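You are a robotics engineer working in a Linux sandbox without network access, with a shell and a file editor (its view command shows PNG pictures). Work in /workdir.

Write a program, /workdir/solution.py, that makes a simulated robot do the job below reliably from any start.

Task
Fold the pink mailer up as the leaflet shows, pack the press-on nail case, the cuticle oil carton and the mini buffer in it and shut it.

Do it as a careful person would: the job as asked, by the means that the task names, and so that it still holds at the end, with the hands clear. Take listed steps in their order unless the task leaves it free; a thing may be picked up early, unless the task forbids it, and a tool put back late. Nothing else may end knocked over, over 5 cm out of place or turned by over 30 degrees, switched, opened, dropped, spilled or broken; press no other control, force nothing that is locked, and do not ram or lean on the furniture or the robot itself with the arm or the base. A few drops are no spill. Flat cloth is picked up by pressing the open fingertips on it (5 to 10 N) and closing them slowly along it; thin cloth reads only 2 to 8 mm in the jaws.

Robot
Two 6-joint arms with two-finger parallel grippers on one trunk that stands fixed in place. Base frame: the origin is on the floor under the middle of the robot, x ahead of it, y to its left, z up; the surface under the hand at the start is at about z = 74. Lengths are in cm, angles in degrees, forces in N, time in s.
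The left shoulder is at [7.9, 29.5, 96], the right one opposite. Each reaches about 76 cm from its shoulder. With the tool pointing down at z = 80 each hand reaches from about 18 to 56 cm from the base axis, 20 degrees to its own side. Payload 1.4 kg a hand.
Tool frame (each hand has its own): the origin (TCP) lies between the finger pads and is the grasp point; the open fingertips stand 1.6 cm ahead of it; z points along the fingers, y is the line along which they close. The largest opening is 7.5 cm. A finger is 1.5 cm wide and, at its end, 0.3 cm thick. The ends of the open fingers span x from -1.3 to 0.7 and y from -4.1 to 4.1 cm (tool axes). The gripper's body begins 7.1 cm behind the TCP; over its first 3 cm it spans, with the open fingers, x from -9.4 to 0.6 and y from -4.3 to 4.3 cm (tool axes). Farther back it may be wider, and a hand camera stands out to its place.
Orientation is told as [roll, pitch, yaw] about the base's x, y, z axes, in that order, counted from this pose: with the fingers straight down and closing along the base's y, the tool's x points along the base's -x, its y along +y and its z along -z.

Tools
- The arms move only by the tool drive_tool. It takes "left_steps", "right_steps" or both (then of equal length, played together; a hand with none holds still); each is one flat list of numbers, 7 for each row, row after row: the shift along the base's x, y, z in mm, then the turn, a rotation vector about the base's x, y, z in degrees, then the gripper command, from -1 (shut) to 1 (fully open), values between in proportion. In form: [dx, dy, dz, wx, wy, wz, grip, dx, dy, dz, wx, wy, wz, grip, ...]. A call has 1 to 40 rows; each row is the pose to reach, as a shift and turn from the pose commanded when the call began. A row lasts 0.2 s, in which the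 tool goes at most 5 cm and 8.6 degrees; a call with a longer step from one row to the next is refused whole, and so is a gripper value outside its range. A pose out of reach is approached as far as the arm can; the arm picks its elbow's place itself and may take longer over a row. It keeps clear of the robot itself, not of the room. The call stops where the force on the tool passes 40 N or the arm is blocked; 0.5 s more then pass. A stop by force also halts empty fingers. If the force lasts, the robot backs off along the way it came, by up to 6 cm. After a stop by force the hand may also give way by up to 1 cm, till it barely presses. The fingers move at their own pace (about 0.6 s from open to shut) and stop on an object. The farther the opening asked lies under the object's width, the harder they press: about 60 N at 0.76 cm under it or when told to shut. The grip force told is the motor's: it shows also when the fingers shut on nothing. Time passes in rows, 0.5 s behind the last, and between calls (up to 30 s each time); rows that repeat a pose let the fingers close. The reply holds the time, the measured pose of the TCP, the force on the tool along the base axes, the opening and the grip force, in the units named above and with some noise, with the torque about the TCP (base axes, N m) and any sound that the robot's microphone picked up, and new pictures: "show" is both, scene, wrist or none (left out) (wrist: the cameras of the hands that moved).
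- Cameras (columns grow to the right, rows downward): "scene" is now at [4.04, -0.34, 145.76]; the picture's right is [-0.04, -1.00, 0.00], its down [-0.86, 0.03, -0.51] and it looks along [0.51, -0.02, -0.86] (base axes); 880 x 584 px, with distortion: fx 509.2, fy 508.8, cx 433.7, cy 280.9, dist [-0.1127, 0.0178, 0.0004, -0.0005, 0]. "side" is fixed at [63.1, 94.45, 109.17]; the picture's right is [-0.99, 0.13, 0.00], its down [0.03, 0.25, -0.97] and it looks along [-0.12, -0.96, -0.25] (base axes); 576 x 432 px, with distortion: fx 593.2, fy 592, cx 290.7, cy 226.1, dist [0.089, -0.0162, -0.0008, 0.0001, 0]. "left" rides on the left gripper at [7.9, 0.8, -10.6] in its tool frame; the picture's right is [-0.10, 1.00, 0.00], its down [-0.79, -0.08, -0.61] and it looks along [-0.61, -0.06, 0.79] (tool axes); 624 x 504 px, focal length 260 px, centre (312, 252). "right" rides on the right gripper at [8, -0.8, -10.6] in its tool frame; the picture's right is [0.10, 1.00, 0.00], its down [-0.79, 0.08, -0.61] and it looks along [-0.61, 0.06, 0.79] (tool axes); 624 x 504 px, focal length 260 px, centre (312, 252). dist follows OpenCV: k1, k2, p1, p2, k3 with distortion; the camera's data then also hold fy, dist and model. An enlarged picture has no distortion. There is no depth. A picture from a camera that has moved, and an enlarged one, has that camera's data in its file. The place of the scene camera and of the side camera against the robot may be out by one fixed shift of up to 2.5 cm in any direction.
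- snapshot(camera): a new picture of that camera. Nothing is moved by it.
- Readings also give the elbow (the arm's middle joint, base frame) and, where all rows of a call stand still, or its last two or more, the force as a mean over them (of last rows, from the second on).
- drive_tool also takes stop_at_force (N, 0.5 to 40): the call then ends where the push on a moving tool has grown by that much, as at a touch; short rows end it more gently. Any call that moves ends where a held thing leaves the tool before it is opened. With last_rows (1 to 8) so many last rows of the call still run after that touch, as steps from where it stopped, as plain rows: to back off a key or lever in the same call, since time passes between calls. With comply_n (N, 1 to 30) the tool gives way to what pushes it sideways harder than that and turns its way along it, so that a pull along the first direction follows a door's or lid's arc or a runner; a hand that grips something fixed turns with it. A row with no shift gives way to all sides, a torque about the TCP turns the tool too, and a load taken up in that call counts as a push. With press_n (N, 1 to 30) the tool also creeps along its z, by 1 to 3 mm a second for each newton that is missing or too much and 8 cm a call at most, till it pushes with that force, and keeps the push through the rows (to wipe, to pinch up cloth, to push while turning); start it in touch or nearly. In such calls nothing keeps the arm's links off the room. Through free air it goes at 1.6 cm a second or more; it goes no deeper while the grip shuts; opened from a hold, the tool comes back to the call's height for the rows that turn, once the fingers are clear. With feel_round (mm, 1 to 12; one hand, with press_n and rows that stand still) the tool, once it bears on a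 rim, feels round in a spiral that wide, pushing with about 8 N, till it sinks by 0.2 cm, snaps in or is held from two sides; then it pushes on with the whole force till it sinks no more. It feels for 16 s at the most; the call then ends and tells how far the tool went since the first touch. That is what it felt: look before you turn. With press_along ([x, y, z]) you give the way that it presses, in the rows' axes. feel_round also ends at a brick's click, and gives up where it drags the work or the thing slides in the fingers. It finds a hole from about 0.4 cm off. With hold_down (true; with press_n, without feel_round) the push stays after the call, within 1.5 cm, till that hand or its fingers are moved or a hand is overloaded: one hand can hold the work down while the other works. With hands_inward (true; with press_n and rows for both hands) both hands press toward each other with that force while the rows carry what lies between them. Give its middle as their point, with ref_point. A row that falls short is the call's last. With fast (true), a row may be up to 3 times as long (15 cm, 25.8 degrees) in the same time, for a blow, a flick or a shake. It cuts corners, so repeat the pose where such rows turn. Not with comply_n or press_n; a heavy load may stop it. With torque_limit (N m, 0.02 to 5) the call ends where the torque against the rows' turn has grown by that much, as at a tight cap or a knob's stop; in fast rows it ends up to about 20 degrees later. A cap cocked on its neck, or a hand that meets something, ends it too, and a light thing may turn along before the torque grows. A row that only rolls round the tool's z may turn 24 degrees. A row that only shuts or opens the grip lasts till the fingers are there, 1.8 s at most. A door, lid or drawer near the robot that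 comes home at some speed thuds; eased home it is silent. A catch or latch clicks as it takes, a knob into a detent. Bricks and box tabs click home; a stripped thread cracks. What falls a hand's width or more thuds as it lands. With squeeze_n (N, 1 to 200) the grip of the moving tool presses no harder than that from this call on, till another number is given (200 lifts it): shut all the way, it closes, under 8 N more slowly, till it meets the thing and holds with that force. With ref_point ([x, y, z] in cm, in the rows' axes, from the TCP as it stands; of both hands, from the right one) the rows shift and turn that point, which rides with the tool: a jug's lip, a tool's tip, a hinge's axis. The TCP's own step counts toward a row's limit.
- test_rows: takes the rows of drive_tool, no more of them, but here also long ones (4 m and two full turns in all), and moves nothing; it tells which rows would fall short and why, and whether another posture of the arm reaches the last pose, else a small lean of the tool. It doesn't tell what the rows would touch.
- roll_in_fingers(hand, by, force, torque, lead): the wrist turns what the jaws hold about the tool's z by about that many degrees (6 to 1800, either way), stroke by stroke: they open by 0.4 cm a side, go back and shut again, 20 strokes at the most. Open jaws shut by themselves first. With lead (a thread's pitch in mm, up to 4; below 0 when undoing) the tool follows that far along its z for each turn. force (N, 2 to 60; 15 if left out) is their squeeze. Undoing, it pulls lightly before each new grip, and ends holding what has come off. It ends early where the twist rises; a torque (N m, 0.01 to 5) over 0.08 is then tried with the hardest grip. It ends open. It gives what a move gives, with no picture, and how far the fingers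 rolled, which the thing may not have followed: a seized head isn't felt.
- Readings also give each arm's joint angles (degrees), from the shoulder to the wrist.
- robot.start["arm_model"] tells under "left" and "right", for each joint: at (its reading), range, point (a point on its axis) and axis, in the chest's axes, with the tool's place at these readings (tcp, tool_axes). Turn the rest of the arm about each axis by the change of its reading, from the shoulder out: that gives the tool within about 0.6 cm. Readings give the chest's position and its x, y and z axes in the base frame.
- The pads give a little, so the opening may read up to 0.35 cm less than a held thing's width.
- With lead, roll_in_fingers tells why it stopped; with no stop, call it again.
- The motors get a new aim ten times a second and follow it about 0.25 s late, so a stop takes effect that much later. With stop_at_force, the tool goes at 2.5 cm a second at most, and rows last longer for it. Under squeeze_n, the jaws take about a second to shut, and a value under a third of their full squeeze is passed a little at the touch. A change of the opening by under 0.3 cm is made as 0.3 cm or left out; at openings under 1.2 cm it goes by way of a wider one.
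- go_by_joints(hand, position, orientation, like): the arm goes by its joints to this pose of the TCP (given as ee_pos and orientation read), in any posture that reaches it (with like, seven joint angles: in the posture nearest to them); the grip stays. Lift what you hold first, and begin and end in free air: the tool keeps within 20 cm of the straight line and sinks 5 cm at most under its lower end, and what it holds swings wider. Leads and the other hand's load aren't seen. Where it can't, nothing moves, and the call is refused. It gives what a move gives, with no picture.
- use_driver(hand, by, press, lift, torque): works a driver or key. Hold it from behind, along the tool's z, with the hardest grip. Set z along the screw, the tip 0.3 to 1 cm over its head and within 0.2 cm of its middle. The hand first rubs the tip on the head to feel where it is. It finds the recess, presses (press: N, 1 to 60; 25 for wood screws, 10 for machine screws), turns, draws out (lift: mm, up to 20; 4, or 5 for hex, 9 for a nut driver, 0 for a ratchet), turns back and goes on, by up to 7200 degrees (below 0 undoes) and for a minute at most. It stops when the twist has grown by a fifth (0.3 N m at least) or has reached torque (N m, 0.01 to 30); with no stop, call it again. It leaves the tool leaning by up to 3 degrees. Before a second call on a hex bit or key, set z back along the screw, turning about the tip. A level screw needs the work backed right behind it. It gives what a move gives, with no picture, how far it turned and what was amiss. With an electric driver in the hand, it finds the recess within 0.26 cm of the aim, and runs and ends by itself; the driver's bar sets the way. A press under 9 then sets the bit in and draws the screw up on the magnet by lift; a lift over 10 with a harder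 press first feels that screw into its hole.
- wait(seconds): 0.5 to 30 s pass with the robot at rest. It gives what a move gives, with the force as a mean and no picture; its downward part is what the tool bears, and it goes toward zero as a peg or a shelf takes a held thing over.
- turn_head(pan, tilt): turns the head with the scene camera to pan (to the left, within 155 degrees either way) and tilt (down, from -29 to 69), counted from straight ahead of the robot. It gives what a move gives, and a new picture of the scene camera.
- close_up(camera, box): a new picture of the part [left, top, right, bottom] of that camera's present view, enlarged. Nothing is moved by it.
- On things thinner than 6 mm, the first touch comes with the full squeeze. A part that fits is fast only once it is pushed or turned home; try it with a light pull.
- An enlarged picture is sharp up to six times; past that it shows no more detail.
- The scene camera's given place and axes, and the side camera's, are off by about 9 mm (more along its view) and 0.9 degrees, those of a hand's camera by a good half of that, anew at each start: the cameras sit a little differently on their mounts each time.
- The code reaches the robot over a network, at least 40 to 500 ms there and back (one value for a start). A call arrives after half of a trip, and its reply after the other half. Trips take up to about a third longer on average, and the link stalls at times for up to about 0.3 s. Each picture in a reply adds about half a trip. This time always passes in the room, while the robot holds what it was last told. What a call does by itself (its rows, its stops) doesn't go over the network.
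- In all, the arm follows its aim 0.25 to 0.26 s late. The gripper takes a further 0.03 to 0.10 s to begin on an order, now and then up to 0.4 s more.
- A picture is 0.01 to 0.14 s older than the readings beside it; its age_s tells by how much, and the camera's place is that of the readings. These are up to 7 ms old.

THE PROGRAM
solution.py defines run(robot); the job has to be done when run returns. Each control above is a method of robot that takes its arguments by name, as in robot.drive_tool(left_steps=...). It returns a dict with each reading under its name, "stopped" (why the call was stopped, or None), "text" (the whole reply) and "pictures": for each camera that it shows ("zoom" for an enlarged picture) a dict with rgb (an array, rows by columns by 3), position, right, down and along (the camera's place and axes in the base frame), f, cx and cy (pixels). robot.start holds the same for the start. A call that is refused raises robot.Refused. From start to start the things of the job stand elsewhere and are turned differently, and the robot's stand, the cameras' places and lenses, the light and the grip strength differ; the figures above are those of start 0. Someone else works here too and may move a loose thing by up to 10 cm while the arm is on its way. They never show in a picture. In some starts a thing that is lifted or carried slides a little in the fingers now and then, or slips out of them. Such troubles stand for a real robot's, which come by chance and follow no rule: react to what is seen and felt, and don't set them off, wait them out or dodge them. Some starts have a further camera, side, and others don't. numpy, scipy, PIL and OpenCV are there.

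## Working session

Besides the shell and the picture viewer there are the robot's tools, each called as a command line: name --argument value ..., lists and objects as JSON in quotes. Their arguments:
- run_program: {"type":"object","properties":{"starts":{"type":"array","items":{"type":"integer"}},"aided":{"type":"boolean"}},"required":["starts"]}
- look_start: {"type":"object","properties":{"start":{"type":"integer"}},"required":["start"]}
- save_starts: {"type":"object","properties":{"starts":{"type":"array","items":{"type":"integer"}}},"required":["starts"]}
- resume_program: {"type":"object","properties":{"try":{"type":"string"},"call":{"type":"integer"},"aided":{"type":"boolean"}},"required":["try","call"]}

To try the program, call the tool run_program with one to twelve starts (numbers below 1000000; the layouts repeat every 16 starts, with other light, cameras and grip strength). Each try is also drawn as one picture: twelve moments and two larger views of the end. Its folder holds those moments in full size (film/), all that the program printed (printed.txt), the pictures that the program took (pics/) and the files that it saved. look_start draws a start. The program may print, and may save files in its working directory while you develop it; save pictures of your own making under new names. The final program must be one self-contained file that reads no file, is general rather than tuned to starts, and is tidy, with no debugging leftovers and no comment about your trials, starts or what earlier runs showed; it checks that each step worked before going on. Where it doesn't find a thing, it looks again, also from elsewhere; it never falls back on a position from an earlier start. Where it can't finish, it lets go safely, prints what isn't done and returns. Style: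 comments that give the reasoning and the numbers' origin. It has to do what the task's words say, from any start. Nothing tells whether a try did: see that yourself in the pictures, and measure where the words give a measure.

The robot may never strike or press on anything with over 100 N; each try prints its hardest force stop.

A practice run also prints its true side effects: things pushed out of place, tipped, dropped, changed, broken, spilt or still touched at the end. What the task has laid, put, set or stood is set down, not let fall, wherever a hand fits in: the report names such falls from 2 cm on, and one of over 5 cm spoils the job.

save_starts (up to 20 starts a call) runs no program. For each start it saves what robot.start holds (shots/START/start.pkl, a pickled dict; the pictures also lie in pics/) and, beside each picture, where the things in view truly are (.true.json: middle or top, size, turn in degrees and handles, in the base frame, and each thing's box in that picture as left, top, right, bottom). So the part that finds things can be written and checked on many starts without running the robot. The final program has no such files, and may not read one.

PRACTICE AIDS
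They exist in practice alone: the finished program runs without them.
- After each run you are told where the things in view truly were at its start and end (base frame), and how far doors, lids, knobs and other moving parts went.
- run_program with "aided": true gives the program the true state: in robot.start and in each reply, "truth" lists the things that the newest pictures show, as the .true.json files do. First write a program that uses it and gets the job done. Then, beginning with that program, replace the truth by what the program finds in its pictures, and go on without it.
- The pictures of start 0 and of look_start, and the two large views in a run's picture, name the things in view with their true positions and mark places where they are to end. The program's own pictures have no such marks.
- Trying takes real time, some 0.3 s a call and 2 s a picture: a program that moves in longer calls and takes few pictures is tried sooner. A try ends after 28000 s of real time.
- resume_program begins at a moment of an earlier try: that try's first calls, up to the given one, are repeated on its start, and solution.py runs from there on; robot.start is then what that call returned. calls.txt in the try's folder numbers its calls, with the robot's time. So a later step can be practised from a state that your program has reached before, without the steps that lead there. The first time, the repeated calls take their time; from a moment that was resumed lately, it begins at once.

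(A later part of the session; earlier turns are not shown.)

run_program --starts '[0,1,3,4,5,6,7,8,9,10,12,13]' --aided true

```text
start 0: the program ran to its end; ended at 921 s after 398 calls; force stops 0; side effects: none; picture: runs/119_start0/film.png
truly, at the start (base frame, cm): pink mailer middle [41.5, -4.1, 74.1], turned -126.0 degrees; press-on nail case middle [64.2, 26.6, 75.2], turned 96.0 degrees; pink mailer inside top [41.8, -4.4, 74.3], turned -126.0 degrees; cuticle oil carton middle [71.4, 27.3, 75.2], turned 96.0 degrees; mini buffer middle [77.0, 27.8, 75.2], turned 96.0 degrees; pink mailer right front ear middle [27.2, -8.8, 74.1], turned to -0.0 degrees (shut 90.0, open 0.0); pink mailer front wall middle [34.1, 1.1, 74.1], turned to 0.0 degrees (shut 90.0, open 0.0); pink mailer right outer wall middle [33.9, -14.7, 74.1], turned to -0.0 degrees (shut 90.0, open 0.0); pink mailer right wall top middle [31.9, -17.5, 74.1], turned to 0.0 degrees (shut 90.0, open 0.0); pink mailer right inner wall middle [29.9, -20.3, 74.1], turned to 0.0 degrees (shut 90.0, open 0.0); pink mailer left front ear middle [41.3, 10.9, 74.1], turned to -0.0 degrees (shut 90.0, open 0.0); pink mailer right back ear middle [41.6, -19.2, 74.1], turned to 0.0 degrees (shut 90.0, open 0.0); pink mailer back wall middle [48.8, -9.4, 74.1], turned to -0.0 degrees (shut 90.0, open 0.0); pink mailer left outer wall middle [49.1, 6.4, 74.1], turned to -0.0 degrees (shut 90.0, open 0.0); pink mailer left wall top middle [51.1, 9.3, 74.1], turned to 0.0 degrees (shut 90.0, open 0.0); pink mailer left inner wall middle [53.1, 12.0, 74.1], turned to 0.0 degrees (shut 90.0, open 0.0)
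truly, at the end (base frame, cm): pink mailer middle [36.6, -7.6, 74.1], turned -108.0 degrees; press-on nail case middle [64.2, 26.6, 75.2], turned 96.0 degrees; pink mailer inside top [37.0, -7.7, 74.3], turned -108.0 degrees; cuticle oil carton middle [71.4, 27.3, 75.2], turned 96.0 degrees; mini buffer middle [77.0, 27.8, 75.2], turned 96.0 degrees; mailer leaflet middle [62.3, -40.1, 87.3], turned -132.0 degrees; pink mailer right lid wing middle [47.5, -20.6, 82.5], turned to 84.3 degrees (shut 90.0, open 0.0); pink mailer right back ear middle [39.8, -21.4, 76.8], turned to -0.9 degrees (shut 90.0, open 0.0); pink mailer right inner wall middle [30.3, -26.5, 74.2], turned to -0.0 degrees (shut 90.0, open 0.0); pink mailer right wall top middle [31.4, -23.2, 74.2], turned to 0.0 degrees (shut 90.0, open 0.0)
truly, parts that move: pink mailer right front ear turns from 90 (shut) to 0 (open) degrees: -0 at the start, -19.5 to 168.8 on the way, 90.4 at the end; pink mailer front wall turns from 90 (shut) to 0 (open) degrees: 0 at the start, 0 to 143.7 on the way, 79.1 at the end; pink mailer right outer wall turns from 90 (shut) to 0 (open) degrees: -0 at the start, -0 to 0.9 on the way, 0 at the end; pink mailer right wall top turns from 90 (shut) to 0 (open) degrees: 0 at the start, 0 to 0 on the way, 0 at the end; pink mailer right inner wall turns from 90 (shut) to 0 (open) degrees: 0 at the start, 0 to 0 on the way, -0 at the end; pink mailer left front ear turns from 90 (shut) to 0 (open) degrees: -0 at the start, -19.5 to 0.1 on the way, -5.9 at the end; pink mailer right back ear turns from 90 (shut) to 0 (open) degrees: 0 at the start, -1 to 12.2 on the way, -0.9 at the end; pink mailer back wall turns from 90 (shut) to 0 (open) degrees: -0 at the start,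 -0 to 133.9 on the way, 61.3 at the end
Not done: turn the ears in, roll the side walls in, pack the press-on nail case, pack the cuticle oil carton, pack the mini buffer, put the tray back, set the wings square, fold the tuck flap, shut the lid.

start 1: the program ran to its end; ended at 1167 s after 479 calls; force stops 1, the hardest at 40 N; side effects: none; picture: runs/119_start1/film.png
truly, at the start (base frame, cm): pink mailer middle [33.2, -19.2, 74.1], turned -158.0 degrees; press-on nail case middle [62.8, 12.4, 75.2], turned -75.0 degrees; pink mailer inside top [33.4, -19.6, 74.3], turned -158.0 degrees; cuticle oil carton middle [55.8, 10.6, 75.2], turned -75.0 degrees; mini buffer middle [50.4, 9.2, 75.2], turned -75.0 degrees; pink mailer front wall middle [29.9, -10.9, 74.1], turned to 0.0 degrees (shut 90.0, open 0.0); pink mailer back wall middle [36.6, -27.7, 74.1], turned to -0.0 degrees (shut 90.0, open 0.0); pink mailer left outer wall middle [45.3, -14.5, 74.1], turned to -0.0 degrees (shut 90.0, open 0.0); pink mailer left front ear middle [41.2, -6.5, 74.1], turned to -0.0 degrees (shut 90.0, open 0.0); pink mailer left back ear middle [47.8, -23.1, 74.1], turned to 0.0 degrees (shut 90.0, open 0.0); pink mailer left wall top middle [48.6, -13.2, 74.1], turned to 0.0 degrees (shut 90.0, open 0.0); pink mailer right outer wall middle [21.1, -24.0, 74.1], turned to -0.0 degrees (shut 90.0, open 0.0); pink mailer right front ear middle [18.7, -15.4, 74.1], turned to -0.0 degrees (shut 90.0, open 0.0); pink mailer right back ear middle [25.3, -32.0, 74.1], turned to 0.0 degrees (shut 90.0, open 0.0); pink mailer left inner wall middle [51.7, -11.9, 74.1], turned to 0.0 degrees (shut 90.0, open 0.0); pink mailer right wall top middle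 [17.9, -25.3, 74.1], turned to 0.0 degrees (shut 90.0, open 0.0)
truly, at the end (base frame, cm): pink mailer middle [37.1, -11.2, 74.1], turned -108.0 degrees; press-on nail case middle [66.3, 13.1, 75.2], turned -73.0 degrees; pink mailer inside top [37.5, -11.3, 74.3], turned -108.0 degrees; cuticle oil carton middle [59.5, 11.0, 75.2], turned -73.0 degrees; mini buffer middle [54.1, 9.3, 75.2], turned -73.0 degrees; pink mailer right lid wing middle [47.4, -23.7, 82.7], turned to 88.8 degrees (shut 90.0, open 0.0); mailer leaflet middle [60.5, -50.1, 87.3], turned -128.0 degrees; pink mailer right back ear middle [39.8, -24.8, 77.0], turned to 1.4 degrees (shut 90.0, open 0.0); pink mailer right inner wall middle [30.9, -30.2, 74.2], turned to 0.0 degrees (shut 90.0, open 0.0); pink mailer right wall top middle [32.0, -26.9, 74.2], turned to 0.1 degrees (shut 90.0, open 0.0); pink mailer right front ear middle [31.0, -19.2, 77.2], turned to 90.7 degrees (shut 90.0, open 0.0); pink mailer right outer wall middle [33.1, -23.6, 74.2], turned to 0.0 degrees (shut 90.0, open 0.0)
truly, parts that move: pink mailer front wall turns from 90 (shut) to 0 (open) degrees: 0 at the start, 0 to 154.1 on the way, 88.4 at the end; pink mailer back wall turns from 90 (shut) to 0 (open) degrees: -0 at the start, -0 to 140.4 on the way, 71.1 at the end; pink mailer left outer wall turns from 90 (shut) to 0 (open) degrees: -0 at the start, -0 to 1.5 on the way, 0.1 at the end; pink mailer left front ear turns from 90 (shut) to 0 (open) degrees: -0 at the start, -55.2 to 0.1 on the way, -27 at the end; pink mailer left back ear turns from 90 (shut) to 0 (open) degrees: 0 at the start, -11.4 to 24.5 on the way, 11.2 at the end; pink mailer left wall top turns from 90 (shut) to 0 (open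) degrees: 0 at the start, 0 to 0 on the way, -0 at the end; pink mailer right outer wall turns from 90 (shut) to 0 (open) degrees: -0 at the start, -0 to 2.2 on the way, 0 at the end; pink mailer right front ear turns from 90 (shut) to 0 (open) degrees: -0 at the start, -49.7 to 170.5 on the way, 90.7 at the end
Not done: turn the ears in, roll the side walls in, pack the press-on nail case, pack the cuticle oil carton, pack the mini buffer, put the tray back, set the wings square, fold the tuck flap, shut the lid.

start 3: the program ran to its end; ended at 1344 s after 507 calls; force stops 0; side effects: none; picture: runs/119_start3/film.png
truly, at the start (base frame, cm): pink mailer middle [39.0, -27.4, 74.1], turned -127.0 degrees; press-on nail case middle [49.9, 13.0, 75.2], turned -179.0 degrees; pink mailer inside top [39.3, -27.7, 74.3], turned -127.0 degrees; cuticle oil carton middle [49.8, 20.2, 75.2], turned -179.0 degrees; mini buffer middle [49.7, 25.8, 75.2], turned -179.0 degrees; pink mailer left front ear middle [39.2, -12.4, 74.1], turned to -0.0 degrees (shut 90.0, open 0.0); pink mailer front wall middle [31.8, -21.9, 74.1], turned to 0.0 degrees (shut 90.0, open 0.0); pink mailer left outer wall middle [46.8, -17.1, 74.1], turned to -0.0 degrees (shut 90.0, open 0.0); pink mailer left wall top middle [49.0, -14.3, 74.1], turned to 0.0 degrees (shut 90.0, open 0.0); pink mailer right front ear middle [24.5, -31.6, 74.1], turned to -0.0 degrees (shut 90.0, open 0.0); pink mailer left inner wall middle [51.0, -11.6, 74.1], turned to 0.0 degrees (shut 90.0, open 0.0); pink mailer right outer wall middle [31.1, -37.8, 74.1], turned to -0.0 degrees (shut 90.0, open 0.0); pink mailer left back ear middle [53.4, -23.2, 74.1], turned to 0.0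 degrees (shut 90.0, open 0.0); pink mailer back wall middle [46.2, -32.9, 74.1], turned to -0.0 degrees (shut 90.0, open 0.0); pink mailer right wall top middle [29.0, -40.5, 74.1], turned to 0.0 degrees (shut 90.0, open 0.0); pink mailer right inner wall middle [26.9, -43.3, 74.1], turned to 0.0 degrees (shut 90.0, open 0.0)
truly, at the end (base frame, cm): pink mailer middle [40.2, -10.3, 74.2], turned -76.0 degrees; press-on nail case middle [51.7, 13.7, 75.2], turned -174.0 degrees; pink mailer inside top [40.6, -10.2, 74.3], turned -76.0 degrees; cuticle oil carton middle [51.0, 20.9, 75.2], turned -174.0 degrees; mini buffer middle [50.5, 26.4, 75.2], turned -174.0 degrees; pink mailer right inner wall middle [45.1, -29.6, 74.2], turned to -0.0 degrees (shut 90.0, open 0.0); pink mailer right front ear middle [39.3, -20.4, 77.2], turned to 87.8 degrees (shut 90.0, open 0.0)
truly, parts that move: pink mailer left front ear turns from 90 (shut) to 0 (open) degrees: -0 at the start, -74.6 to 0.2 on the way, -36.3 at the end; pink mailer front wall turns from 90 (shut) to 0 (open) degrees: 0 at the start, 0 to 160.2 on the way, 89.5 at the end; pink mailer left outer wall turns from 90 (shut) to 0 (open) degrees: -0 at the start, -0 to 1 on the way, 0.7 at the end; pink mailer left wall top turns from 90 (shut) to 0 (open) degrees: 0 at the start, 0 to 0 on the way, -0 at the end; pink mailer right front ear turns from 90 (shut) to 0 (open) degrees: -0 at the start, -74.6 to 168.1 on the way, 87.8 at the end; pink mailer left inner wall turns from 90 (shut) to 0 (open) degrees: 0 at the start, 0 to 0 on the way, 0 at the end; pink mailer right outer wall turns from 90 (shut) to 0 (open) degrees: -0 at the start, -0 to 0.8 on the way, 0.2 at the end; pink mailer left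 back ear turns from 90 (shut) to 0 (open) degrees: 0 at the start, 0 to 21.5 on the way, 6.2 at the end
Not done: turn the ears in, roll the side walls in, pack the press-on nail case, pack the cuticle oil carton, pack the mini buffer, put the tray back, set the wings square, fold the tuck flap, shut the lid.

start 4: the program ran to its end; ended at 805 s after 309 calls; force stops 0; side effects: none; picture: runs/119_start4/film.png
truly, at the start (base frame, cm): pink mailer middle [38.7, -20.9, 74.1], turned -82.0 degrees; press-on nail case middle [40.8, 8.5, 75.2], turned 139.0 degrees; pink mailer inside top [39.1, -20.9, 74.3], turned -82.0 degrees; cuticle oil carton middle [45.6, 14.0, 75.2], turned 139.0 degrees; mini buffer middle [49.2, 18.2, 75.2], turned 139.0 degrees; pink mailer left front ear middle [28.2, -10.1, 74.1], turned to -0.0 degrees (shut 90.0, open 0.0); pink mailer front wall middle [29.7, -22.2, 74.1], turned to 0.0 degrees (shut 90.0, open 0.0); pink mailer left outer wall middle [36.9, -8.1, 74.1], turned to -0.0 degrees (shut 90.0, open 0.0); pink mailer left wall top middle [36.4, -4.6, 74.1], turned to 0.0 degrees (shut 90.0, open 0.0); pink mailer left inner wall middle [36.0, -1.2, 74.1], turned to 0.0 degrees (shut 90.0, open 0.0); pink mailer right front ear middle [31.5, -34.2, 74.1], turned to -0.0 degrees (shut 90.0, open 0.0); pink mailer left back ear middle [45.8, -7.7, 74.1], turned to 0.0 degrees (shut 90.0, open 0.0); pink mailer back wall middle [47.6, -19.7, 74.1], turned to -0.0 degrees (shut 90.0, open 0.0); pink mailer right outer wall middle [40.4, -33.8, 74.1], turned to -0.0 degrees (shut 90.0, open 0.0); pink mailer right wall top middle [40.9, -37.3, 74.1], turned to 0.0 degrees (shut 90.0, open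 0.0); pink mailer right back ear middle [49.1, -31.7, 74.1], turned to 0.0 degrees (shut 90.0, open 0.0)
truly, at the end (base frame, cm): pink mailer middle [39.8, -13.9, 74.2], turned -169.0 degrees; press-on nail case middle [40.3, 9.9, 75.2], turned 136.0 degrees; pink mailer inside top [39.8, -14.3, 74.3], turned -169.0 degrees; cuticle oil carton middle [45.4, 15.1, 75.2], turned 135.0 degrees; mini buffer middle [49.3, 19.1, 75.2], turned 135.0 degrees; pink mailer right lid wing middle [34.2, -30.5, 81.9], turned to 90.6 degrees (shut 90.0, open 0.0); pink mailer tuck flap middle [44.4, -37.3, 80.1], turned to 0.0 degrees (shut 90.0, open 0.0); pink mailer lid middle [42.8, -28.9, 79.6], turned to -51.5 degrees (shut 90.0, open 0.0); pink mailer left lid wing middle [51.2, -27.2, 81.9], turned to 91.7 degrees (shut 90.0, open 0.0); pink mailer right back ear middle [29.4, -23.8, 76.6], turned to -0.9 degrees (shut 90.0, open 0.0); pink mailer back wall middle [41.3, -21.5, 76.7], turned to 54.6 degrees (shut 90.0, open 0.0)
truly, parts that move: pink mailer left front ear turns from 90 (shut) to 0 (open) degrees: -0 at the start, -0 to -0 on the way, 0 at the end; pink mailer front wall turns from 90 (shut) to 0 (open) degrees: 0 at the start, 0 to 7 on the way, 1.1 at the end; pink mailer left outer wall turns from 90 (shut) to 0 (open) degrees: -0 at the start, -0 to 1.6 on the way, -0 at the end; pink mailer left wall top turns from 90 (shut) to 0 (open) degrees: 0 at the start, 0 to 0 on the way, -0 at the end; pink mailer left inner wall turns from 90 (shut) to 0 (open) degrees: 0 at the start, 0 to 0 on the way, 0 at the end; pink mailer right front ear turns from 90 (shut) to 0 (open) degrees: -0 at the start, -0 to -0 on the way, 0 at the end; pink mailer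 left back ear turns from 90 (shut) to 0 (open) degrees: 0 at the start, -0.9 to 0.2 on the way, -0.9 at the end; pink mailer back wall turns from 90 (shut) to 0 (open) degrees: -0 at the start, -0 to 141.1 on the way, 54.6 at the end
Not done: raise the front wall, turn the ears in, roll the side walls in, pack the press-on nail case, pack the cuticle oil carton, pack the mini buffer, put the tray back, set the wings square, fold the tuck flap, shut the lid.

start 5: the program ran to its end; ended at 963 s after 378 calls; force stops 0; side effects: parcel tray was pushed out of place; picture: runs/119_start5/film.png
truly, at the start (base frame, cm): pink mailer middle [30.6, -13.9, 74.1], turned -106.0 degrees; press-on nail case middle [59.9, 16.3, 75.2], turned -45.0 degrees; pink mailer inside top [30.9, -14.0, 74.3], turned -106.0 degrees; cuticle oil carton middle [54.8, 11.3, 75.2], turned -45.0 degrees; mini buffer middle [50.8, 7.3, 75.2], turned -45.0 degrees; pink mailer back wall middle [39.3, -16.4, 74.1], turned to -0.0 degrees (shut 90.0, open 0.0); pink mailer left inner wall middle [36.1, 5.2, 74.1], turned to 0.0 degrees (shut 90.0, open 0.0); pink mailer right back ear middle [35.8, -28.0, 74.1], turned to 0.0 degrees (shut 90.0, open 0.0); pink mailer lid middle [47.8, -18.9, 74.1], turned to -0.0 degrees (shut 90.0, open 0.0); pink mailer left back ear middle [42.5, -4.7, 74.1], turned to 0.0 degrees (shut 90.0, open 0.0); pink mailer right outer wall middle [27.0, -26.4, 74.1], turned to -0.0 degrees (shut 90.0, open 0.0); pink mailer left wall top middle [35.1, 2.0, 74.1], turned to 0.0 degrees (shut 90.0, open 0.0); pink mailer front wall middle [21.9, -11.4, 74.1], turned to 0.0 degrees (shut 90.0, open 0.0); pink mailer left outer wall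 middle [34.2, -1.4, 74.1], turned to -0.0 degrees (shut 90.0, open 0.0); pink mailer right lid wing middle [44.8, -29.5, 74.1], turned to 0.0 degrees (shut 90.0, open 0.0); pink mailer right wall top middle [26.0, -29.7, 74.1], turned to 0.0 degrees (shut 90.0, open 0.0)
truly, at the end (base frame, cm): pink mailer middle [36.3, -8.8, 74.1], turned -98.0 degrees; press-on nail case middle [64.5, 16.9, 75.2], turned -35.0 degrees; pink mailer inside top [36.7, -8.9, 74.3], turned -98.0 degrees; cuticle oil carton middle [60.3, 11.0, 75.2], turned -35.0 degrees; mini buffer middle [57.0, 6.5, 75.2], turned -36.0 degrees; mailer leaflet middle [47.8, -51.9, 87.3], turned -141.0 degrees; pink mailer right lid wing middle [49.1, -19.3, 82.4], turned to 91.4 degrees (shut 90.0, open 0.0); pink mailer right inner wall middle [33.6, -28.5, 74.2], turned to -0.0 degrees (shut 90.0, open 0.0); pink mailer right back ear middle [41.6, -21.8, 77.0], turned to 1.4 degrees (shut 90.0, open 0.0); pink mailer right wall top middle [34.1, -25.1, 74.2], turned to 0.0 degrees (shut 90.0, open 0.0)
truly, parts that move: pink mailer back wall turns from 90 (shut) to 0 (open) degrees: -0 at the start, -0 to 139.7 on the way, 66.9 at the end; pink mailer left inner wall turns from 90 (shut) to 0 (open) degrees: 0 at the start, 0 to 0 on the way, -0 at the end; pink mailer right back ear turns from 90 (shut) to 0 (open) degrees: 0 at the start, -9.9 to 10.6 on the way, 1.4 at the end; pink mailer lid turns from 90 (shut) to 0 (open) degrees: -0 at the start, -119.8 to 3.3 on the way, -66 at the end; pink mailer left back ear turns from 90 (shut) to 0 (open) degrees: 0 at the start, -9.9 to 44.8 on the way, 23.3 at the end; pink mailer right outer wall turns from 90 (shut) to 0 (open) degrees: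 -0 at the start, -0 to 1.4 on the way, 0 at the end; pink mailer left wall top turns from 90 (shut) to 0 (open) degrees: 0 at the start, 0 to 0 on the way, -0 at the end; pink mailer front wall turns from 90 (shut) to 0 (open) degrees: 0 at the start, 0 to 151.1 on the way, 87.3 at the end
Not done: turn the ears in, roll the side walls in, pack the press-on nail case, pack the cuticle oil carton, pack the mini buffer, put the tray back, set the wings square, fold the tuck flap, shut the lid.

start 6: the program ran to its end; ended at 988 s after 380 calls; force stops 0; side effects: none; picture: runs/119_start6/film.png
truly, at the start (base frame, cm): pink mailer middle [34.1, -26.3, 74.1], turned -118.0 degrees; press-on nail case middle [66.4, -1.8, 75.2], turned 155.0 degrees; pink mailer inside top [34.5, -26.5, 74.3], turned -118.0 degrees; cuticle oil carton middle [69.5, 4.7, 75.2], turned 155.0 degrees; mini buffer middle [71.9, 9.8, 75.2], turned 155.0 degrees; pink mailer front wall middle [26.2, -22.0, 74.1], turned to 0.0 degrees (shut 90.0, open 0.0); pink mailer back wall middle [42.1, -30.5, 74.1], turned to -0.0 degrees (shut 90.0, open 0.0); pink mailer left front ear middle [32.0, -11.4, 74.1], turned to -0.0 degrees (shut 90.0, open 0.0); pink mailer right front ear middle [20.6, -32.8, 74.1], turned to -0.0 degrees (shut 90.0, open 0.0); pink mailer left outer wall middle [40.3, -14.8, 74.1], turned to -0.0 degrees (shut 90.0, open 0.0); pink mailer right outer wall middle [28.0, -37.7, 74.1], turned to -0.0 degrees (shut 90.0, open 0.0); pink mailer left wall top middle [41.9, -11.7, 74.1], turned to 0.0 degrees (shut 90.0, open 0.0); pink mailer right wall top middle [26.4, -40.8, 74.1], turned to 0.0 degrees (shut 90.0, open 0.0); pink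 mailer left back ear middle [47.7, -19.8, 74.1], turned to 0.0 degrees (shut 90.0, open 0.0); pink mailer right back ear middle [36.3, -41.2, 74.1], turned to 0.0 degrees (shut 90.0, open 0.0); pink mailer left inner wall middle [43.5, -8.7, 74.1], turned to 0.0 degrees (shut 90.0, open 0.0)
truly, at the end (base frame, cm): pink mailer middle [40.9, -13.4, 74.1], turned -98.0 degrees; press-on nail case middle [66.4, -1.8, 75.2], turned 155.0 degrees; pink mailer inside top [41.3, -13.5, 74.3], turned -98.0 degrees; cuticle oil carton middle [69.5, 4.7, 75.2], turned 155.0 degrees; mini buffer middle [71.9, 9.8, 75.2], turned 155.0 degrees; pink mailer right lid wing middle [53.8, -24.2, 82.4], turned to 87.0 degrees (shut 90.0, open 0.0); pink mailer right inner wall middle [38.1, -33.1, 74.2], turned to 0.0 degrees (shut 90.0, open 0.0); pink mailer right back ear middle [46.3, -26.4, 76.9], turned to 1.4 degrees (shut 90.0, open 0.0); pink mailer right wall top middle [38.5, -29.7, 74.2], turned to 0.0 degrees (shut 90.0, open 0.0); mailer leaflet middle [63.6, -56.8, 87.3], turned -138.0 degrees; pink mailer right front ear middle [36.2, -22.2, 77.3], turned to 92.0 degrees (shut 90.0, open 0.0); pink mailer right outer wall middle [39.0, -26.3, 74.2], turned to 0.0 degrees (shut 90.0, open 0.0)
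truly, parts that move: pink mailer front wall turns from 90 (shut) to 0 (open) degrees: 0 at the start, 0 to 150.8 on the way, 88.1 at the end; pink mailer back wall turns from 90 (shut) to 0 (open) degrees: -0 at the start, -0 to 136.7 on the way, 64.2 at the end; pink mailer left front ear turns from 90 (shut) to 0 (open) degrees: -0 at the start, -41.4 to -0 on the way, -21.7 at the end; pink mailer right front ear turns from 90 (shut) to 0 (open) degrees: -0 at the start, -41.4 to 172 on the way, 92 at the end; pink mailer left outer wall turns from 90 (shut) to 0 (open) degrees: -0 at the start, -0 to 2.8 on the way, 0.3 at the end; pink mailer right outer wall turns from 90 (shut) to 0 (open) degrees: -0 at the start, -0 to 1 on the way, 0 at the end; pink mailer left wall top turns from 90 (shut) to 0 (open) degrees: 0 at the start, 0 to 0 on the way, 0 at the end; pink mailer right wall top turns from 90 (shut) to 0 (open) degrees: 0 at the start, 0 to 0 on the way, 0 at the end
Not done: turn the ears in, roll the side walls in, pack the press-on nail case, pack the cuticle oil carton, pack the mini buffer, put the tray back, set the wings square, fold the tuck flap, shut the lid.

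start 7: the program ran to its end; ended at 634 s after 289 calls; force stops 1, the hardest at 40 N; side effects: none; picture: runs/119_start7/film.png
truly, at the start (base frame, cm): pink mailer middle [44.8, -22.0, 74.1], turned -64.0 degrees; press-on nail case middle [50.6, 17.5, 75.2], turned -28.0 degrees; pink mailer inside top [45.1, -21.9, 74.3], turned -64.0 degrees; cuticle oil carton middle [47.2, 11.1, 75.2], turned -28.0 degrees; mini buffer middle [44.6, 6.2, 75.2], turned -28.0 degrees; pink mailer front wall middle [36.6, -25.9, 74.1], turned to 0.0 degrees (shut 90.0, open 0.0); pink mailer left front ear middle [31.5, -15.0, 74.1], turned to -0.0 degrees (shut 90.0, open 0.0); pink mailer left outer wall middle [39.1, -10.3, 74.1], turned to -0.0 degrees (shut 90.0, open 0.0); pink mailer left wall top middle [37.6, -7.2, 74.1], turned to 0.0 degrees (shut 90.0, open 0.0); pink mailer right front ear middle [41.9, -36.8, 74.1], turned to -0.0 degrees (shut 90.0, open 0.0); pink mailer left inner wall middle [36.2, -4.1, 74.1], turned to 0.0 degrees (shut 90.0, open 0.0); pink mailer back wall middle [52.9, -18.1, 74.1], turned to -0.0 degrees (shut 90.0, open 0.0); pink mailer right outer wall middle [50.4, -33.8, 74.1], turned to -0.0 degrees (shut 90.0, open 0.0); pink mailer left back ear middle [47.6, -7.3, 74.1], turned to 0.0 degrees (shut 90.0, open 0.0); pink mailer right wall top middle [51.9, -36.9, 74.1], turned to 0.0 degrees (shut 90.0, open 0.0); pink mailer right back ear middle [58.0, -29.1, 74.1], turned to 0.0 degrees (shut 90.0, open 0.0)
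truly, at the end (base frame, cm): pink mailer middle [35.5, -19.5, 74.1], turned -163.0 degrees; press-on nail case middle [50.6, 17.5, 75.2], turned -28.0 degrees; pink mailer inside top [35.6, -19.9, 74.3], turned -163.0 degrees; cuticle oil carton middle [47.2, 11.1, 75.2], turned -28.0 degrees; mini buffer middle [44.6, 6.2, 75.2], turned -28.0 degrees; pink mailer right lid wing middle [31.7, -36.6, 81.9], turned to 88.5 degrees (shut 90.0, open 0.0); pink mailer tuck flap middle [42.6, -42.1, 79.9], turned to 1.3 degrees (shut 90.0, open 0.0); pink mailer lid middle [40.0, -34.0, 79.6], turned to -54.6 degrees (shut 90.0, open 0.0); pink mailer left lid wing middle [47.9, -31.6, 81.8], turned to 101.7 degrees (shut 90.0, open 0.0); pink mailer back wall middle [37.8, -26.9, 76.8], turned to 56.3 degrees (shut 90.0, open 0.0); pink mailer right back ear middle [26.2, -30.4, 76.6], turned to -0.8 degrees (shut 90.0, open 0.0); pink mailer left back ear middle [49.3, -23.2, 76.6], turned to -0.8 degrees (shut 90.0, open 0.0)
truly, parts that move: pink mailer front wall turns from 90 (shut) to 0 (open) degrees: 0 at the start, 0 to 70.9 on the way, 36.5 at the end; pink mailer left front ear turns from 90 (shut) to 0 (open) degrees: -0 at the start, -0 to 0.7 on the way, 0.5 at the end; pink mailer left outer wall turns from 90 (shut) to 0 (open) degrees: -0 at the start, -0 to 2.2 on the way, 0.7 at the end; pink mailer left wall top turns from 90 (shut) to 0 (open) degrees: 0 at the start, 0 to 0.2 on the way, 0.2 at the end; pink mailer right front ear turns from 90 (shut) to 0 (open) degrees: -0 at the start, -0 to -0 on the way, 0 at the end; pink mailer left inner wall turns from 90 (shut) to 0 (open) degrees: 0 at the start, 0 to 0 on the way, 0 at the end;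 pink mailer back wall turns from 90 (shut) to 0 (open) degrees: -0 at the start, -0 to 139.2 on the way, 56.3 at the end; pink mailer right outer wall turns from 90 (shut) to 0 (open) degrees: -0 at the start, -0.1 to 1.5 on the way, 0.2 at the end
Not done: raise the front wall, turn the ears in, roll the side walls in, pack the press-on nail case, pack the cuticle oil carton, pack the mini buffer, put the tray back, set the wings square, fold the tuck flap, shut the lid.

start 8: the program ran to its end; ended at 1158 s after 501 calls; force stops 0; side effects: none; picture: runs/119_start8/film.png
truly, at the start (base frame, cm): pink mailer middle [29.9, -25.0, 74.1], turned -107.0 degrees; press-on nail case middle [55.8, 0.0, 75.2], turned 148.0 degrees; pink mailer inside top [30.3, -25.1, 74.3], turned -107.0 degrees; cuticle oil carton middle [59.6, 6.1, 75.2], turned 148.0 degrees; mini buffer middle [62.6, 10.8, 75.2], turned 148.0 degrees; pink mailer back wall middle [38.6, -27.7, 74.1], turned to -0.0 degrees (shut 90.0, open 0.0); pink mailer lid middle [47.1, -30.2, 74.1], turned to -0.0 degrees (shut 90.0, open 0.0); pink mailer right back ear middle [34.9, -39.2, 74.1], turned to 0.0 degrees (shut 90.0, open 0.0); pink mailer left back ear middle [42.0, -16.0, 74.1], turned to 0.0 degrees (shut 90.0, open 0.0); pink mailer right lid wing middle [44.0, -40.8, 74.1], turned to 0.0 degrees (shut 90.0, open 0.0); pink mailer right outer wall middle [26.2, -37.5, 74.1], turned to -0.0 degrees (shut 90.0, open 0.0); pink mailer left inner wall middle [35.7, -6.0, 74.1], turned to 0.0 degrees (shut 90.0, open 0.0); pink mailer left lid wing middle [50.4, -19.7, 74.1], turned to 0.0 degrees (shut 90.0, open 0.0); pink mailer left outer wall middle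 [33.7, -12.6, 74.1], turned to -0.0 degrees (shut 90.0, open 0.0); pink mailer right wall top middle [25.1, -40.8, 74.1], turned to 0.0 degrees (shut 90.0, open 0.0); pink mailer front wall middle [21.3, -22.4, 74.1], turned to 0.0 degrees (shut 90.0, open 0.0)
truly, at the end (base frame, cm): pink mailer middle [36.0, -15.8, 74.2], turned -106.0 degrees; press-on nail case middle [55.8, 0.0, 75.2], turned 148.0 degrees; pink mailer inside top [36.4, -15.9, 74.3], turned -106.0 degrees; cuticle oil carton middle [59.6, 6.1, 75.2], turned 148.0 degrees; mini buffer middle [62.6, 10.8, 75.2], turned 148.0 degrees; mailer leaflet middle [50.1, -57.5, 87.3], turned -140.0 degrees; pink mailer right lid wing middle [48.4, -28.5, 80.8], turned to 90.2 degrees (shut 90.0, open 0.0); pink mailer right back ear middle [40.0, -29.5, 76.6], turned to -3.3 degrees (shut 90.0, open 0.0); pink mailer right inner wall middle [30.4, -34.9, 74.2], turned to -0.0 degrees (shut 90.0, open 0.0); pink mailer right wall top middle [31.4, -31.6, 74.2], turned to 0.0 degrees (shut 90.0, open 0.0); pink mailer right front ear middle [30.0, -23.8, 77.3], turned to 92.2 degrees (shut 90.0, open 0.0); pink mailer right outer wall middle [32.3, -28.2, 74.2], turned to 0.1 degrees (shut 90.0, open 0.0); pink mailer lid middle [50.4, -20.0, 78.5], turned to -66.6 degrees (shut 90.0, open 0.0); pink mailer back wall middle [43.3, -17.9, 76.8], turned to 57.0 degrees (shut 90.0, open 0.0)
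truly, parts that move: pink mailer back wall turns from 90 (shut) to 0 (open) degrees: -0 at the start, -0 to 143.6 on the way, 57 at the end; pink mailer lid turns from 90 (shut) to 0 (open) degrees: -0 at the start, -122.1 to 2.9 on the way, -66.6 at the end; pink mailer right back ear turns from 90 (shut) to 0 (open) degrees: 0 at the start, -18.7 to 0.2 on the way, -3.3 at the end; pink mailer left back ear turns from 90 (shut) to 0 (open) degrees: 0 at the start, -18.7 to 132.9 on the way, 69.4 at the end; pink mailer right lid wing turns from 90 (shut) to 0 (open) degrees: 0 at the start, 0 to 172 on the way, 90.2 at the end; pink mailer right outer wall turns from 90 (shut) to 0 (open) degrees: -0 at the start, -0 to 1.2 on the way, 0.1 at the end; pink mailer left inner wall turns from 90 (shut) to 0 (open) degrees: 0 at the start, 0 to 0 on the way, -0 at the end; pink mailer left lid wing turns from 90 (shut) to 0 (open) degrees: 0 at the start, 0 to 172 on the way, 90.7 at the end
Not done: turn the ears in, roll the side walls in, pack the press-on nail case, pack the cuticle oil carton, pack the mini buffer, put the tray back, set the wings square, fold the tuck flap, shut the lid.

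start 9: the program ran to its end; ended at 867 s after 404 calls; force stops 0; side effects: none; picture: runs/119_start9/film.png
truly, at the start (base frame, cm): pink mailer middle [48.3, -21.2, 74.1], turned -88.0 degrees; press-on nail case middle [44.1, 24.9, 75.2], turned 4.0 degrees; pink mailer inside top [48.7, -21.2, 74.3], turned -88.0 degrees; cuticle oil carton middle [44.6, 17.7, 75.2], turned 4.0 degrees; mini buffer middle [45.0, 12.2, 75.2], turned 4.0 degrees; pink mailer left front ear middle [39.0, -9.4, 74.1], turned to -0.0 degrees (shut 90.0, open 0.0); pink mailer front wall middle [39.2, -21.5, 74.1], turned to 0.0 degrees (shut 90.0, open 0.0); pink mailer left outer wall middle [47.9, -8.2, 74.1], turned to -0.0 degrees (shut 90.0, open 0.0); pink mailer left wall top middle [47.8, -4.7, 74.1], turned to 0.0 degrees (shut 90.0, open 0.0); pink mailer left inner wall middle [47.6, -1.3, 74.1], turned to 0.0 degrees (shut 90.0, open 0.0); pink mailer right front ear middle [39.7, -33.6, 74.1], turned to -0.0 degrees (shut 90.0, open 0.0); pink mailer left back ear middle [56.8, -8.8, 74.1], turned to 0.0 degrees (shut 90.0, open 0.0); pink mailer back wall middle [57.3, -20.9, 74.1], turned to -0.0 degrees (shut 90.0, open 0.0); pink mailer right outer wall middle [48.7, -34.2, 74.1], turned to -0.0 degrees (shut 90.0, open 0.0); pink mailer right wall top middle [48.8, -37.7, 74.1], turned to 0.0 degrees (shut 90.0, open 0.0); pink mailer right back ear middle [57.5, -33.1, 74.1], turned to 0.0 degrees (shut 90.0, open 0.0)
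truly, at the end (base frame, cm): pink mailer middle [36.8, -19.6, 74.1], turned -98.0 degrees; press-on nail case middle [44.1, 24.9, 75.2], turned 4.0 degrees; pink mailer inside top [37.2, -19.6, 74.3], turned -98.0 degrees; cuticle oil carton middle [44.6, 17.7, 75.2], turned 4.0 degrees; mini buffer middle [45.0, 12.2, 75.2], turned 4.0 degrees; pink mailer right lid wing middle [50.1, -30.1, 82.2], turned to 90.7 degrees (shut 90.0, open 0.0); pink mailer right back ear middle [42.4, -32.5, 76.9], turned to 0.7 degrees (shut 90.0, open 0.0); pink mailer right inner wall middle [34.2, -39.3, 74.2], turned to -0.0 degrees (shut 90.0, open 0.0); pink mailer right front ear middle [32.2, -28.6, 77.3], turned to 88.8 degrees (shut 90.0, open 0.0); pink mailer right wall top middle [34.7, -35.9, 74.2], turned to 0.0 degrees (shut 90.0, open 0.0); pink mailer right outer wall middle [35.1, -32.5, 74.2], turned to 0.0 degrees (shut 90.0, open 0.0); pink mailer lid middle [51.2, -21.5, 79.8], turned to -63.2 degrees (shut 90.0, open 0.0); pink mailer back wall middle [44.1, -20.5, 77.0], turned to 63.7 degrees (shut 90.0, open 0.0); pink mailer front wall middle [30.8, -18.8, 77.3], turned to 86.7 degrees (shut 90.0, open 0.0)
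truly, parts that move: pink mailer left front ear turns from 90 (shut) to 0 (open) degrees: -0 at the start, -48.5 to -0 on the way, -22.4 at the end; pink mailer front wall turns from 90 (shut) to 0 (open) degrees: 0 at the start, 0 to 153.5 on the way, 86.7 at the end; pink mailer left outer wall turns from 90 (shut) to 0 (open) degrees: -0 at the start, -0 to 1.7 on the way, 0.2 at the end; pink mailer left wall top turns from 90 (shut) to 0 (open) degrees: 0 at the start, 0 to 0 on the way, -0 at the end; pink mailer left inner wall turns from 90 (shut) to 0 (open) degrees: 0 at the start, 0 to 0 on the way, -0 at the end; pink mailer right front ear turns from 90 (shut) to 0 (open) degrees: -0 at the start, -52.9 to 171.6 on the way, 88.8 at the end; pink mailer left back ear turns from 90 (shut) to 0 (open) degrees: 0 at the start, -1 to 20.2 on the way, 8.5 at the end; pink mailer back wall turns from 90 (shut) to 0 (open) degrees: -0 at the start, -0 to 138.2 on the way, 63.7 at the end
Not done: turn the ears in, roll the side walls in, pack the press-on nail case, pack the cuticle oil carton, pack the mini buffer, put the tray back, set the wings square, fold the tuck flap, shut the lid.

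start 10: the program ran to its end; ended at 784 s after 295 calls; force stops 0; side effects: none; picture: runs/119_start10/film.png
truly, at the start (base frame, cm): pink mailer middle [25.9, -19.2, 74.1], turned -151.0 degrees; press-on nail case middle [57.7, 4.3, 75.2], turned -153.0 degrees; pink mailer inside top [26.1, -19.5, 74.3], turned -151.0 degrees; cuticle oil carton middle [54.5, 10.7, 75.2], turned -153.0 degrees; mini buffer middle [52.0, 15.7, 75.2], turned -153.0 degrees; pink mailer left back ear middle [40.8, -21.0, 74.1], turned to 0.0 degrees (shut 90.0, open 0.0); pink mailer left outer wall middle [37.2, -12.8, 74.1], turned to -0.0 degrees (shut 90.0, open 0.0); pink mailer left wall top middle [40.3, -11.1, 74.1], turned to 0.0 degrees (shut 90.0, open 0.0); pink mailer left inner wall middle [43.2, -9.4, 74.1], turned to 0.0 degrees (shut 90.0, open 0.0); pink mailer back wall middle [30.3, -27.1, 74.1], turned to -0.0 degrees (shut 90.0, open 0.0); pink mailer left lid wing middle [44.3, -29.5, 74.1], turned to 0.0 degrees (shut 90.0, open 0.0); pink mailer left front ear middle [32.1, -5.5, 74.1], turned to -0.0 degrees (shut 90.0, open 0.0); pink mailer lid middle [34.7, -34.8, 74.1], turned to -0.0 degrees (shut 90.0, open 0.0); pink mailer front wall middle [21.5, -11.3, 74.1], turned to 0.0 degrees (shut 90.0, open 0.0); pink mailer right back ear middle [19.7, -32.9, 74.1], turned to 0.0 degrees (shut 90.0, open 0.0); pink mailer tuck flap middle [38.8, -42.2, 74.1], turned to -0.0 degrees (shut 90.0, open 0.0)
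truly, at the end (base frame, cm): pink mailer middle [35.9, -14.0, 74.1], turned -169.0 degrees; press-on nail case middle [58.1, 4.6, 75.2], turned -152.0 degrees; pink mailer inside top [35.9, -14.4, 74.3], turned -169.0 degrees; cuticle oil carton middle [54.7, 10.9, 75.2], turned -152.0 degrees; mini buffer middle [52.1, 15.9, 75.2], turned -152.0 degrees; mailer leaflet middle [49.9, -54.9, 87.3], turned -139.0 degrees; pink mailer tuck flap middle [40.1, -36.8, 79.3], turned to 0.5 degrees (shut 90.0, open 0.0); pink mailer right lid wing middle [30.0, -30.1, 81.9], turned to 89.5 degrees (shut 90.0, open 0.0); pink mailer left lid wing middle [47.0, -27.0, 81.9], turned to 94.1 degrees (shut 90.0, open 0.0); pink mailer lid middle [38.5, -28.4, 79.5], turned to -62.9 degrees (shut 90.0, open 0.0)
truly, parts that move: pink mailer left back ear turns from 90 (shut) to 0 (open) degrees: 0 at the start, -12.2 to 0.1 on the way, -0.9 at the end; pink mailer left outer wall turns from 90 (shut) to 0 (open) degrees: -0 at the start, -0 to 1.3 on the way, 0 at the end; pink mailer left wall top turns from 90 (shut) to 0 (open) degrees: 0 at the start, 0 to 0.1 on the way, 0.1 at the end; pink mailer left inner wall turns from 90 (shut) to 0 (open) degrees: 0 at the start, 0 to 0.1 on the way, 0.1 at the end; pink mailer back wall turns from 90 (shut) to 0 (open) degrees: -0 at the start, -0 to 140.7 on the way, 61.3 at the end; pink mailer left lid wing turns from 90 (shut) to 0 (open) degrees: 0 at the start, 0 to 172 on the way, 94.1 at the end; pink mailer left front ear turns from 90 (shut) to 0 (open) degrees: -0 at the start, -0 to 0.1 on the way, 0.1 at the end; pink mailer lid turns from 90 (shut) to 0 (open) degrees: -0 at the start, -121.1 to 3.6 on the way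, -62.9 at the end
Not done: raise the front wall, turn the ears in, roll the side walls in, pack the press-on nail case, pack the cuticle oil carton, pack the mini buffer, put the tray back, set the wings square, fold the tuck flap, shut the lid.

start 12: the program ran to its end; ended at 1105 s after 428 calls; force stops 0; side effects: none; picture: runs/119_start12/film.png
truly, at the start (base frame, cm): pink mailer middle [37.9, -7.5, 74.1], turned -111.0 degrees; press-on nail case middle [72.3, 16.5, 75.2], turned -54.0 degrees; pink mailer inside top [38.2, -7.6, 74.3], turned -111.0 degrees; cuticle oil carton middle [66.5, 12.3, 75.2], turned -54.0 degrees; mini buffer middle [61.9, 9.1, 75.2], turned -54.0 degrees; pink mailer front wall middle [29.5, -4.2, 74.1], turned to 0.0 degrees (shut 90.0, open 0.0); pink mailer right front ear middle [25.2, -15.5, 74.1], turned to -0.0 degrees (shut 90.0, open 0.0); pink mailer right outer wall middle [33.2, -19.6, 74.1], turned to -0.0 degrees (shut 90.0, open 0.0); pink mailer right wall top middle [31.9, -22.8, 74.1], turned to 0.0 degrees (shut 90.0, open 0.0); pink mailer left front ear middle [33.9, 7.1, 74.1], turned to -0.0 degrees (shut 90.0, open 0.0); pink mailer left inner wall middle [45.1, 11.1, 74.1], turned to 0.0 degrees (shut 90.0, open 0.0); pink mailer back wall middle [46.3, -10.7, 74.1], turned to -0.0 degrees (shut 90.0, open 0.0); pink mailer left wall top middle [43.8, 7.9, 74.1], turned to 0.0 degrees (shut 90.0, open 0.0); pink mailer right back ear middle [41.8, -22.0, 74.1], turned to 0.0 degrees (shut 90.0, open 0.0); pink mailer right inner wall middle [30.7, -26.0, 74.1], turned to 0.0 degrees (shut 90.0, open 0.0); pink mailer left outer wall middle [42.6, 4.7, 74.1], turned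 to -0.0 degrees (shut 90.0, open 0.0)
truly, at the end (base frame, cm): pink mailer middle [38.0, -9.7, 74.1], turned -104.0 degrees; press-on nail case middle [72.3, 16.5, 75.2], turned -54.0 degrees; pink mailer inside top [38.3, -9.8, 74.3], turned -104.0 degrees; cuticle oil carton middle [66.5, 12.3, 75.2], turned -54.0 degrees; mini buffer middle [61.9, 9.1, 75.2], turned -54.0 degrees; mailer leaflet middle [60.0, -47.0, 87.3], turned -130.0 degrees; pink mailer right lid wing middle [50.0, -21.4, 82.4], turned to 94.7 degrees (shut 90.0, open 0.0); pink mailer right inner wall middle [33.2, -29.0, 74.2], turned to 0.0 degrees (shut 90.0, open 0.0); pink mailer right back ear middle [42.1, -23.2, 76.9], turned to 1.4 degrees (shut 90.0, open 0.0); pink mailer right wall top middle [34.0, -25.7, 74.2], turned to 0.0 degrees (shut 90.0, open 0.0); pink mailer right front ear middle [28.6, -19.9, 77.1], turned to -1.1 degrees (shut 90.0, open 0.0)
truly, parts that move: pink mailer front wall turns from 90 (shut) to 0 (open) degrees: 0 at the start, 0 to 142.4 on the way, 75.7 at the end; pink mailer right front ear turns from 90 (shut) to 0 (open) degrees: -0 at the start, -15.1 to 0.1 on the way, -1.1 at the end; pink mailer right outer wall turns from 90 (shut) to 0 (open) degrees: -0 at the start, -0.1 to 1.9 on the way, -0 at the end; pink mailer right wall top turns from 90 (shut) to 0 (open) degrees: 0 at the start, 0 to 0 on the way, 0 at the end; pink mailer left front ear turns from 90 (shut) to 0 (open) degrees: -0 at the start, -15.1 to -0 on the way, -3 at the end; pink mailer left inner wall turns from 90 (shut) to 0 (open) degrees: 0 at the start, -0.1 to 0 on the way, -0 at the end; pink mailer back wall turns from 90 (shut) to 0 (open) degrees: -0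 at the start, -0 to 137.5 on the way, 62.7 at the end; pink mailer left wall top turns from 90 (shut) to 0 (open) degrees: 0 at the start, -0.1 to 0 on the way, 0 at the end
Not done: turn the ears in, roll the side walls in, pack the press-on nail case, pack the cuticle oil carton, pack the mini buffer, put the tray back, set the wings square, fold the tuck flap, shut the lid.

start 13: the program ran to its end; ended at 1823 s after 896 calls; force stops 1, the hardest at 40 N; side effects: none; picture: runs/119_start13/film.png
truly, at the start (base frame, cm): pink mailer middle [34.6, -12.1, 74.1], turned -148.0 degrees; press-on nail case middle [62.6, 8.4, 75.2], turned -180.0 degrees; pink mailer inside top [34.9, -12.4, 74.3], turned -148.0 degrees; cuticle oil carton middle [62.6, 15.6, 75.2], turned -180.0 degrees; mini buffer middle [62.6, 21.2, 75.2], turned -180.0 degrees; pink mailer front wall middle [29.8, -4.5, 74.1], turned to 0.0 degrees (shut 90.0, open 0.0); pink mailer right outer wall middle [23.6, -19.0, 74.1], turned to -0.0 degrees (shut 90.0, open 0.0); pink mailer back wall middle [39.5, -19.8, 74.1], turned to -0.0 degrees (shut 90.0, open 0.0); pink mailer right front ear middle [19.6, -11.0, 74.1], turned to -0.0 degrees (shut 90.0, open 0.0); pink mailer right wall top middle [20.7, -20.9, 74.1], turned to 0.0 degrees (shut 90.0, open 0.0); pink mailer left front ear middle [40.1, 1.9, 74.1], turned to -0.0 degrees (shut 90.0, open 0.0); pink mailer right back ear middle [29.2, -26.1, 74.1], turned to 0.0 degrees (shut 90.0, open 0.0); pink mailer right inner wall middle [17.8, -22.7, 74.1], turned to 0.0 degrees (shut 90.0, open 0.0); pink mailer left outer wall middle [45.6, -5.2, 74.1], turned to -0.0 degrees (shut 90.0, open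 0.0); pink mailer left back ear middle [49.7, -13.2, 74.1], turned to 0.0 degrees (shut 90.0, open 0.0); pink mailer lid middle [44.2, -27.3, 74.1], turned to -0.0 degrees (shut 90.0, open 0.0)
truly, at the end (base frame, cm): pink mailer middle [42.4, -47.0, 74.1], turned 154.0 degrees; press-on nail case middle [40.9, -45.3, 75.1], turned -26.0 degrees; pink mailer inside top [42.2, -47.4, 74.3], turned 154.0 degrees; cuticle oil carton middle [45.7, -43.4, 75.1], turned -26.0 degrees; mini buffer middle [35.9, -42.9, 75.1], turned 64.0 degrees; pink mailer tuck flap middle [40.3, -51.4, 91.5], turned to 104.4 degrees (shut 90.0, open 0.0); pink mailer right lid wing middle [32.7, -47.3, 86.5], turned to 92.9 degrees (shut 90.0, open 0.0); pink mailer lid middle [39.4, -53.1, 86.1], turned to -8.5 degrees (shut 90.0, open 0.0); pink mailer left lid wing middle [48.8, -55.2, 86.5], turned to 74.5 degrees (shut 90.0, open 0.0); pink mailer right wall top middle [33.9, -42.8, 80.5], turned to 89.2 degrees (shut 90.0, open 0.0); pink mailer right inner wall middle [34.2, -43.0, 77.4], turned to 90.2 degrees (shut 90.0, open 0.0); pink mailer left wall top middle [51.0, -51.2, 80.4], turned to 93.5 degrees (shut 90.0, open 0.0); pink mailer right outer wall middle [33.6, -42.7, 77.3], turned to 89.6 degrees (shut 90.0, open 0.0); pink mailer right front ear middle [35.3, -39.9, 77.1], turned to 89.5 degrees (shut 90.0, open 0.0); pink mailer right back ear middle [32.4, -45.8, 77.2], turned to 89.5 degrees (shut 90.0, open 0.0); pink mailer front wall middle [45.0, -41.8, 77.3], turned to 90.4 degrees (shut 90.0, open 0.0)
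truly, parts that move: pink mailer front wall turns from 90 (shut) to 0 (open) degrees: 0 at the start, 0 to 154.2 on the way, 90.4 at the end; pink mailer right outer wall turns from 90 (shut) to 0 (open) degrees: -0 at the start, -1.2 to 90.4 on the way, 89.6 at the end; pink mailer back wall turns from 90 (shut) to 0 (open) degrees: -0 at the start, -0 to 138.2 on the way, 89.9 at the end; pink mailer right front ear turns from 90 (shut) to 0 (open) degrees: -0 at the start, -55.4 to 172 on the way, 89.5 at the end; pink mailer right wall top turns from 90 (shut) to 0 (open) degrees: 0 at the start, 0 to 98.3 on the way, 89.2 at the end; pink mailer left front ear turns from 90 (shut) to 0 (open) degrees: -0 at the start, -49.4 to 165.7 on the way, 89.5 at the end; pink mailer right back ear turns from 90 (shut) to 0 (open) degrees: 0 at the start, -5.5 to 161.1 on the way, 89.5 at the end; pink mailer right inner wall turns from 90 (shut) to 0 (open) degrees: 0 at the start, 0 to 110.4 on the way, 90.2 at the end
Not done: shut the lid.
```

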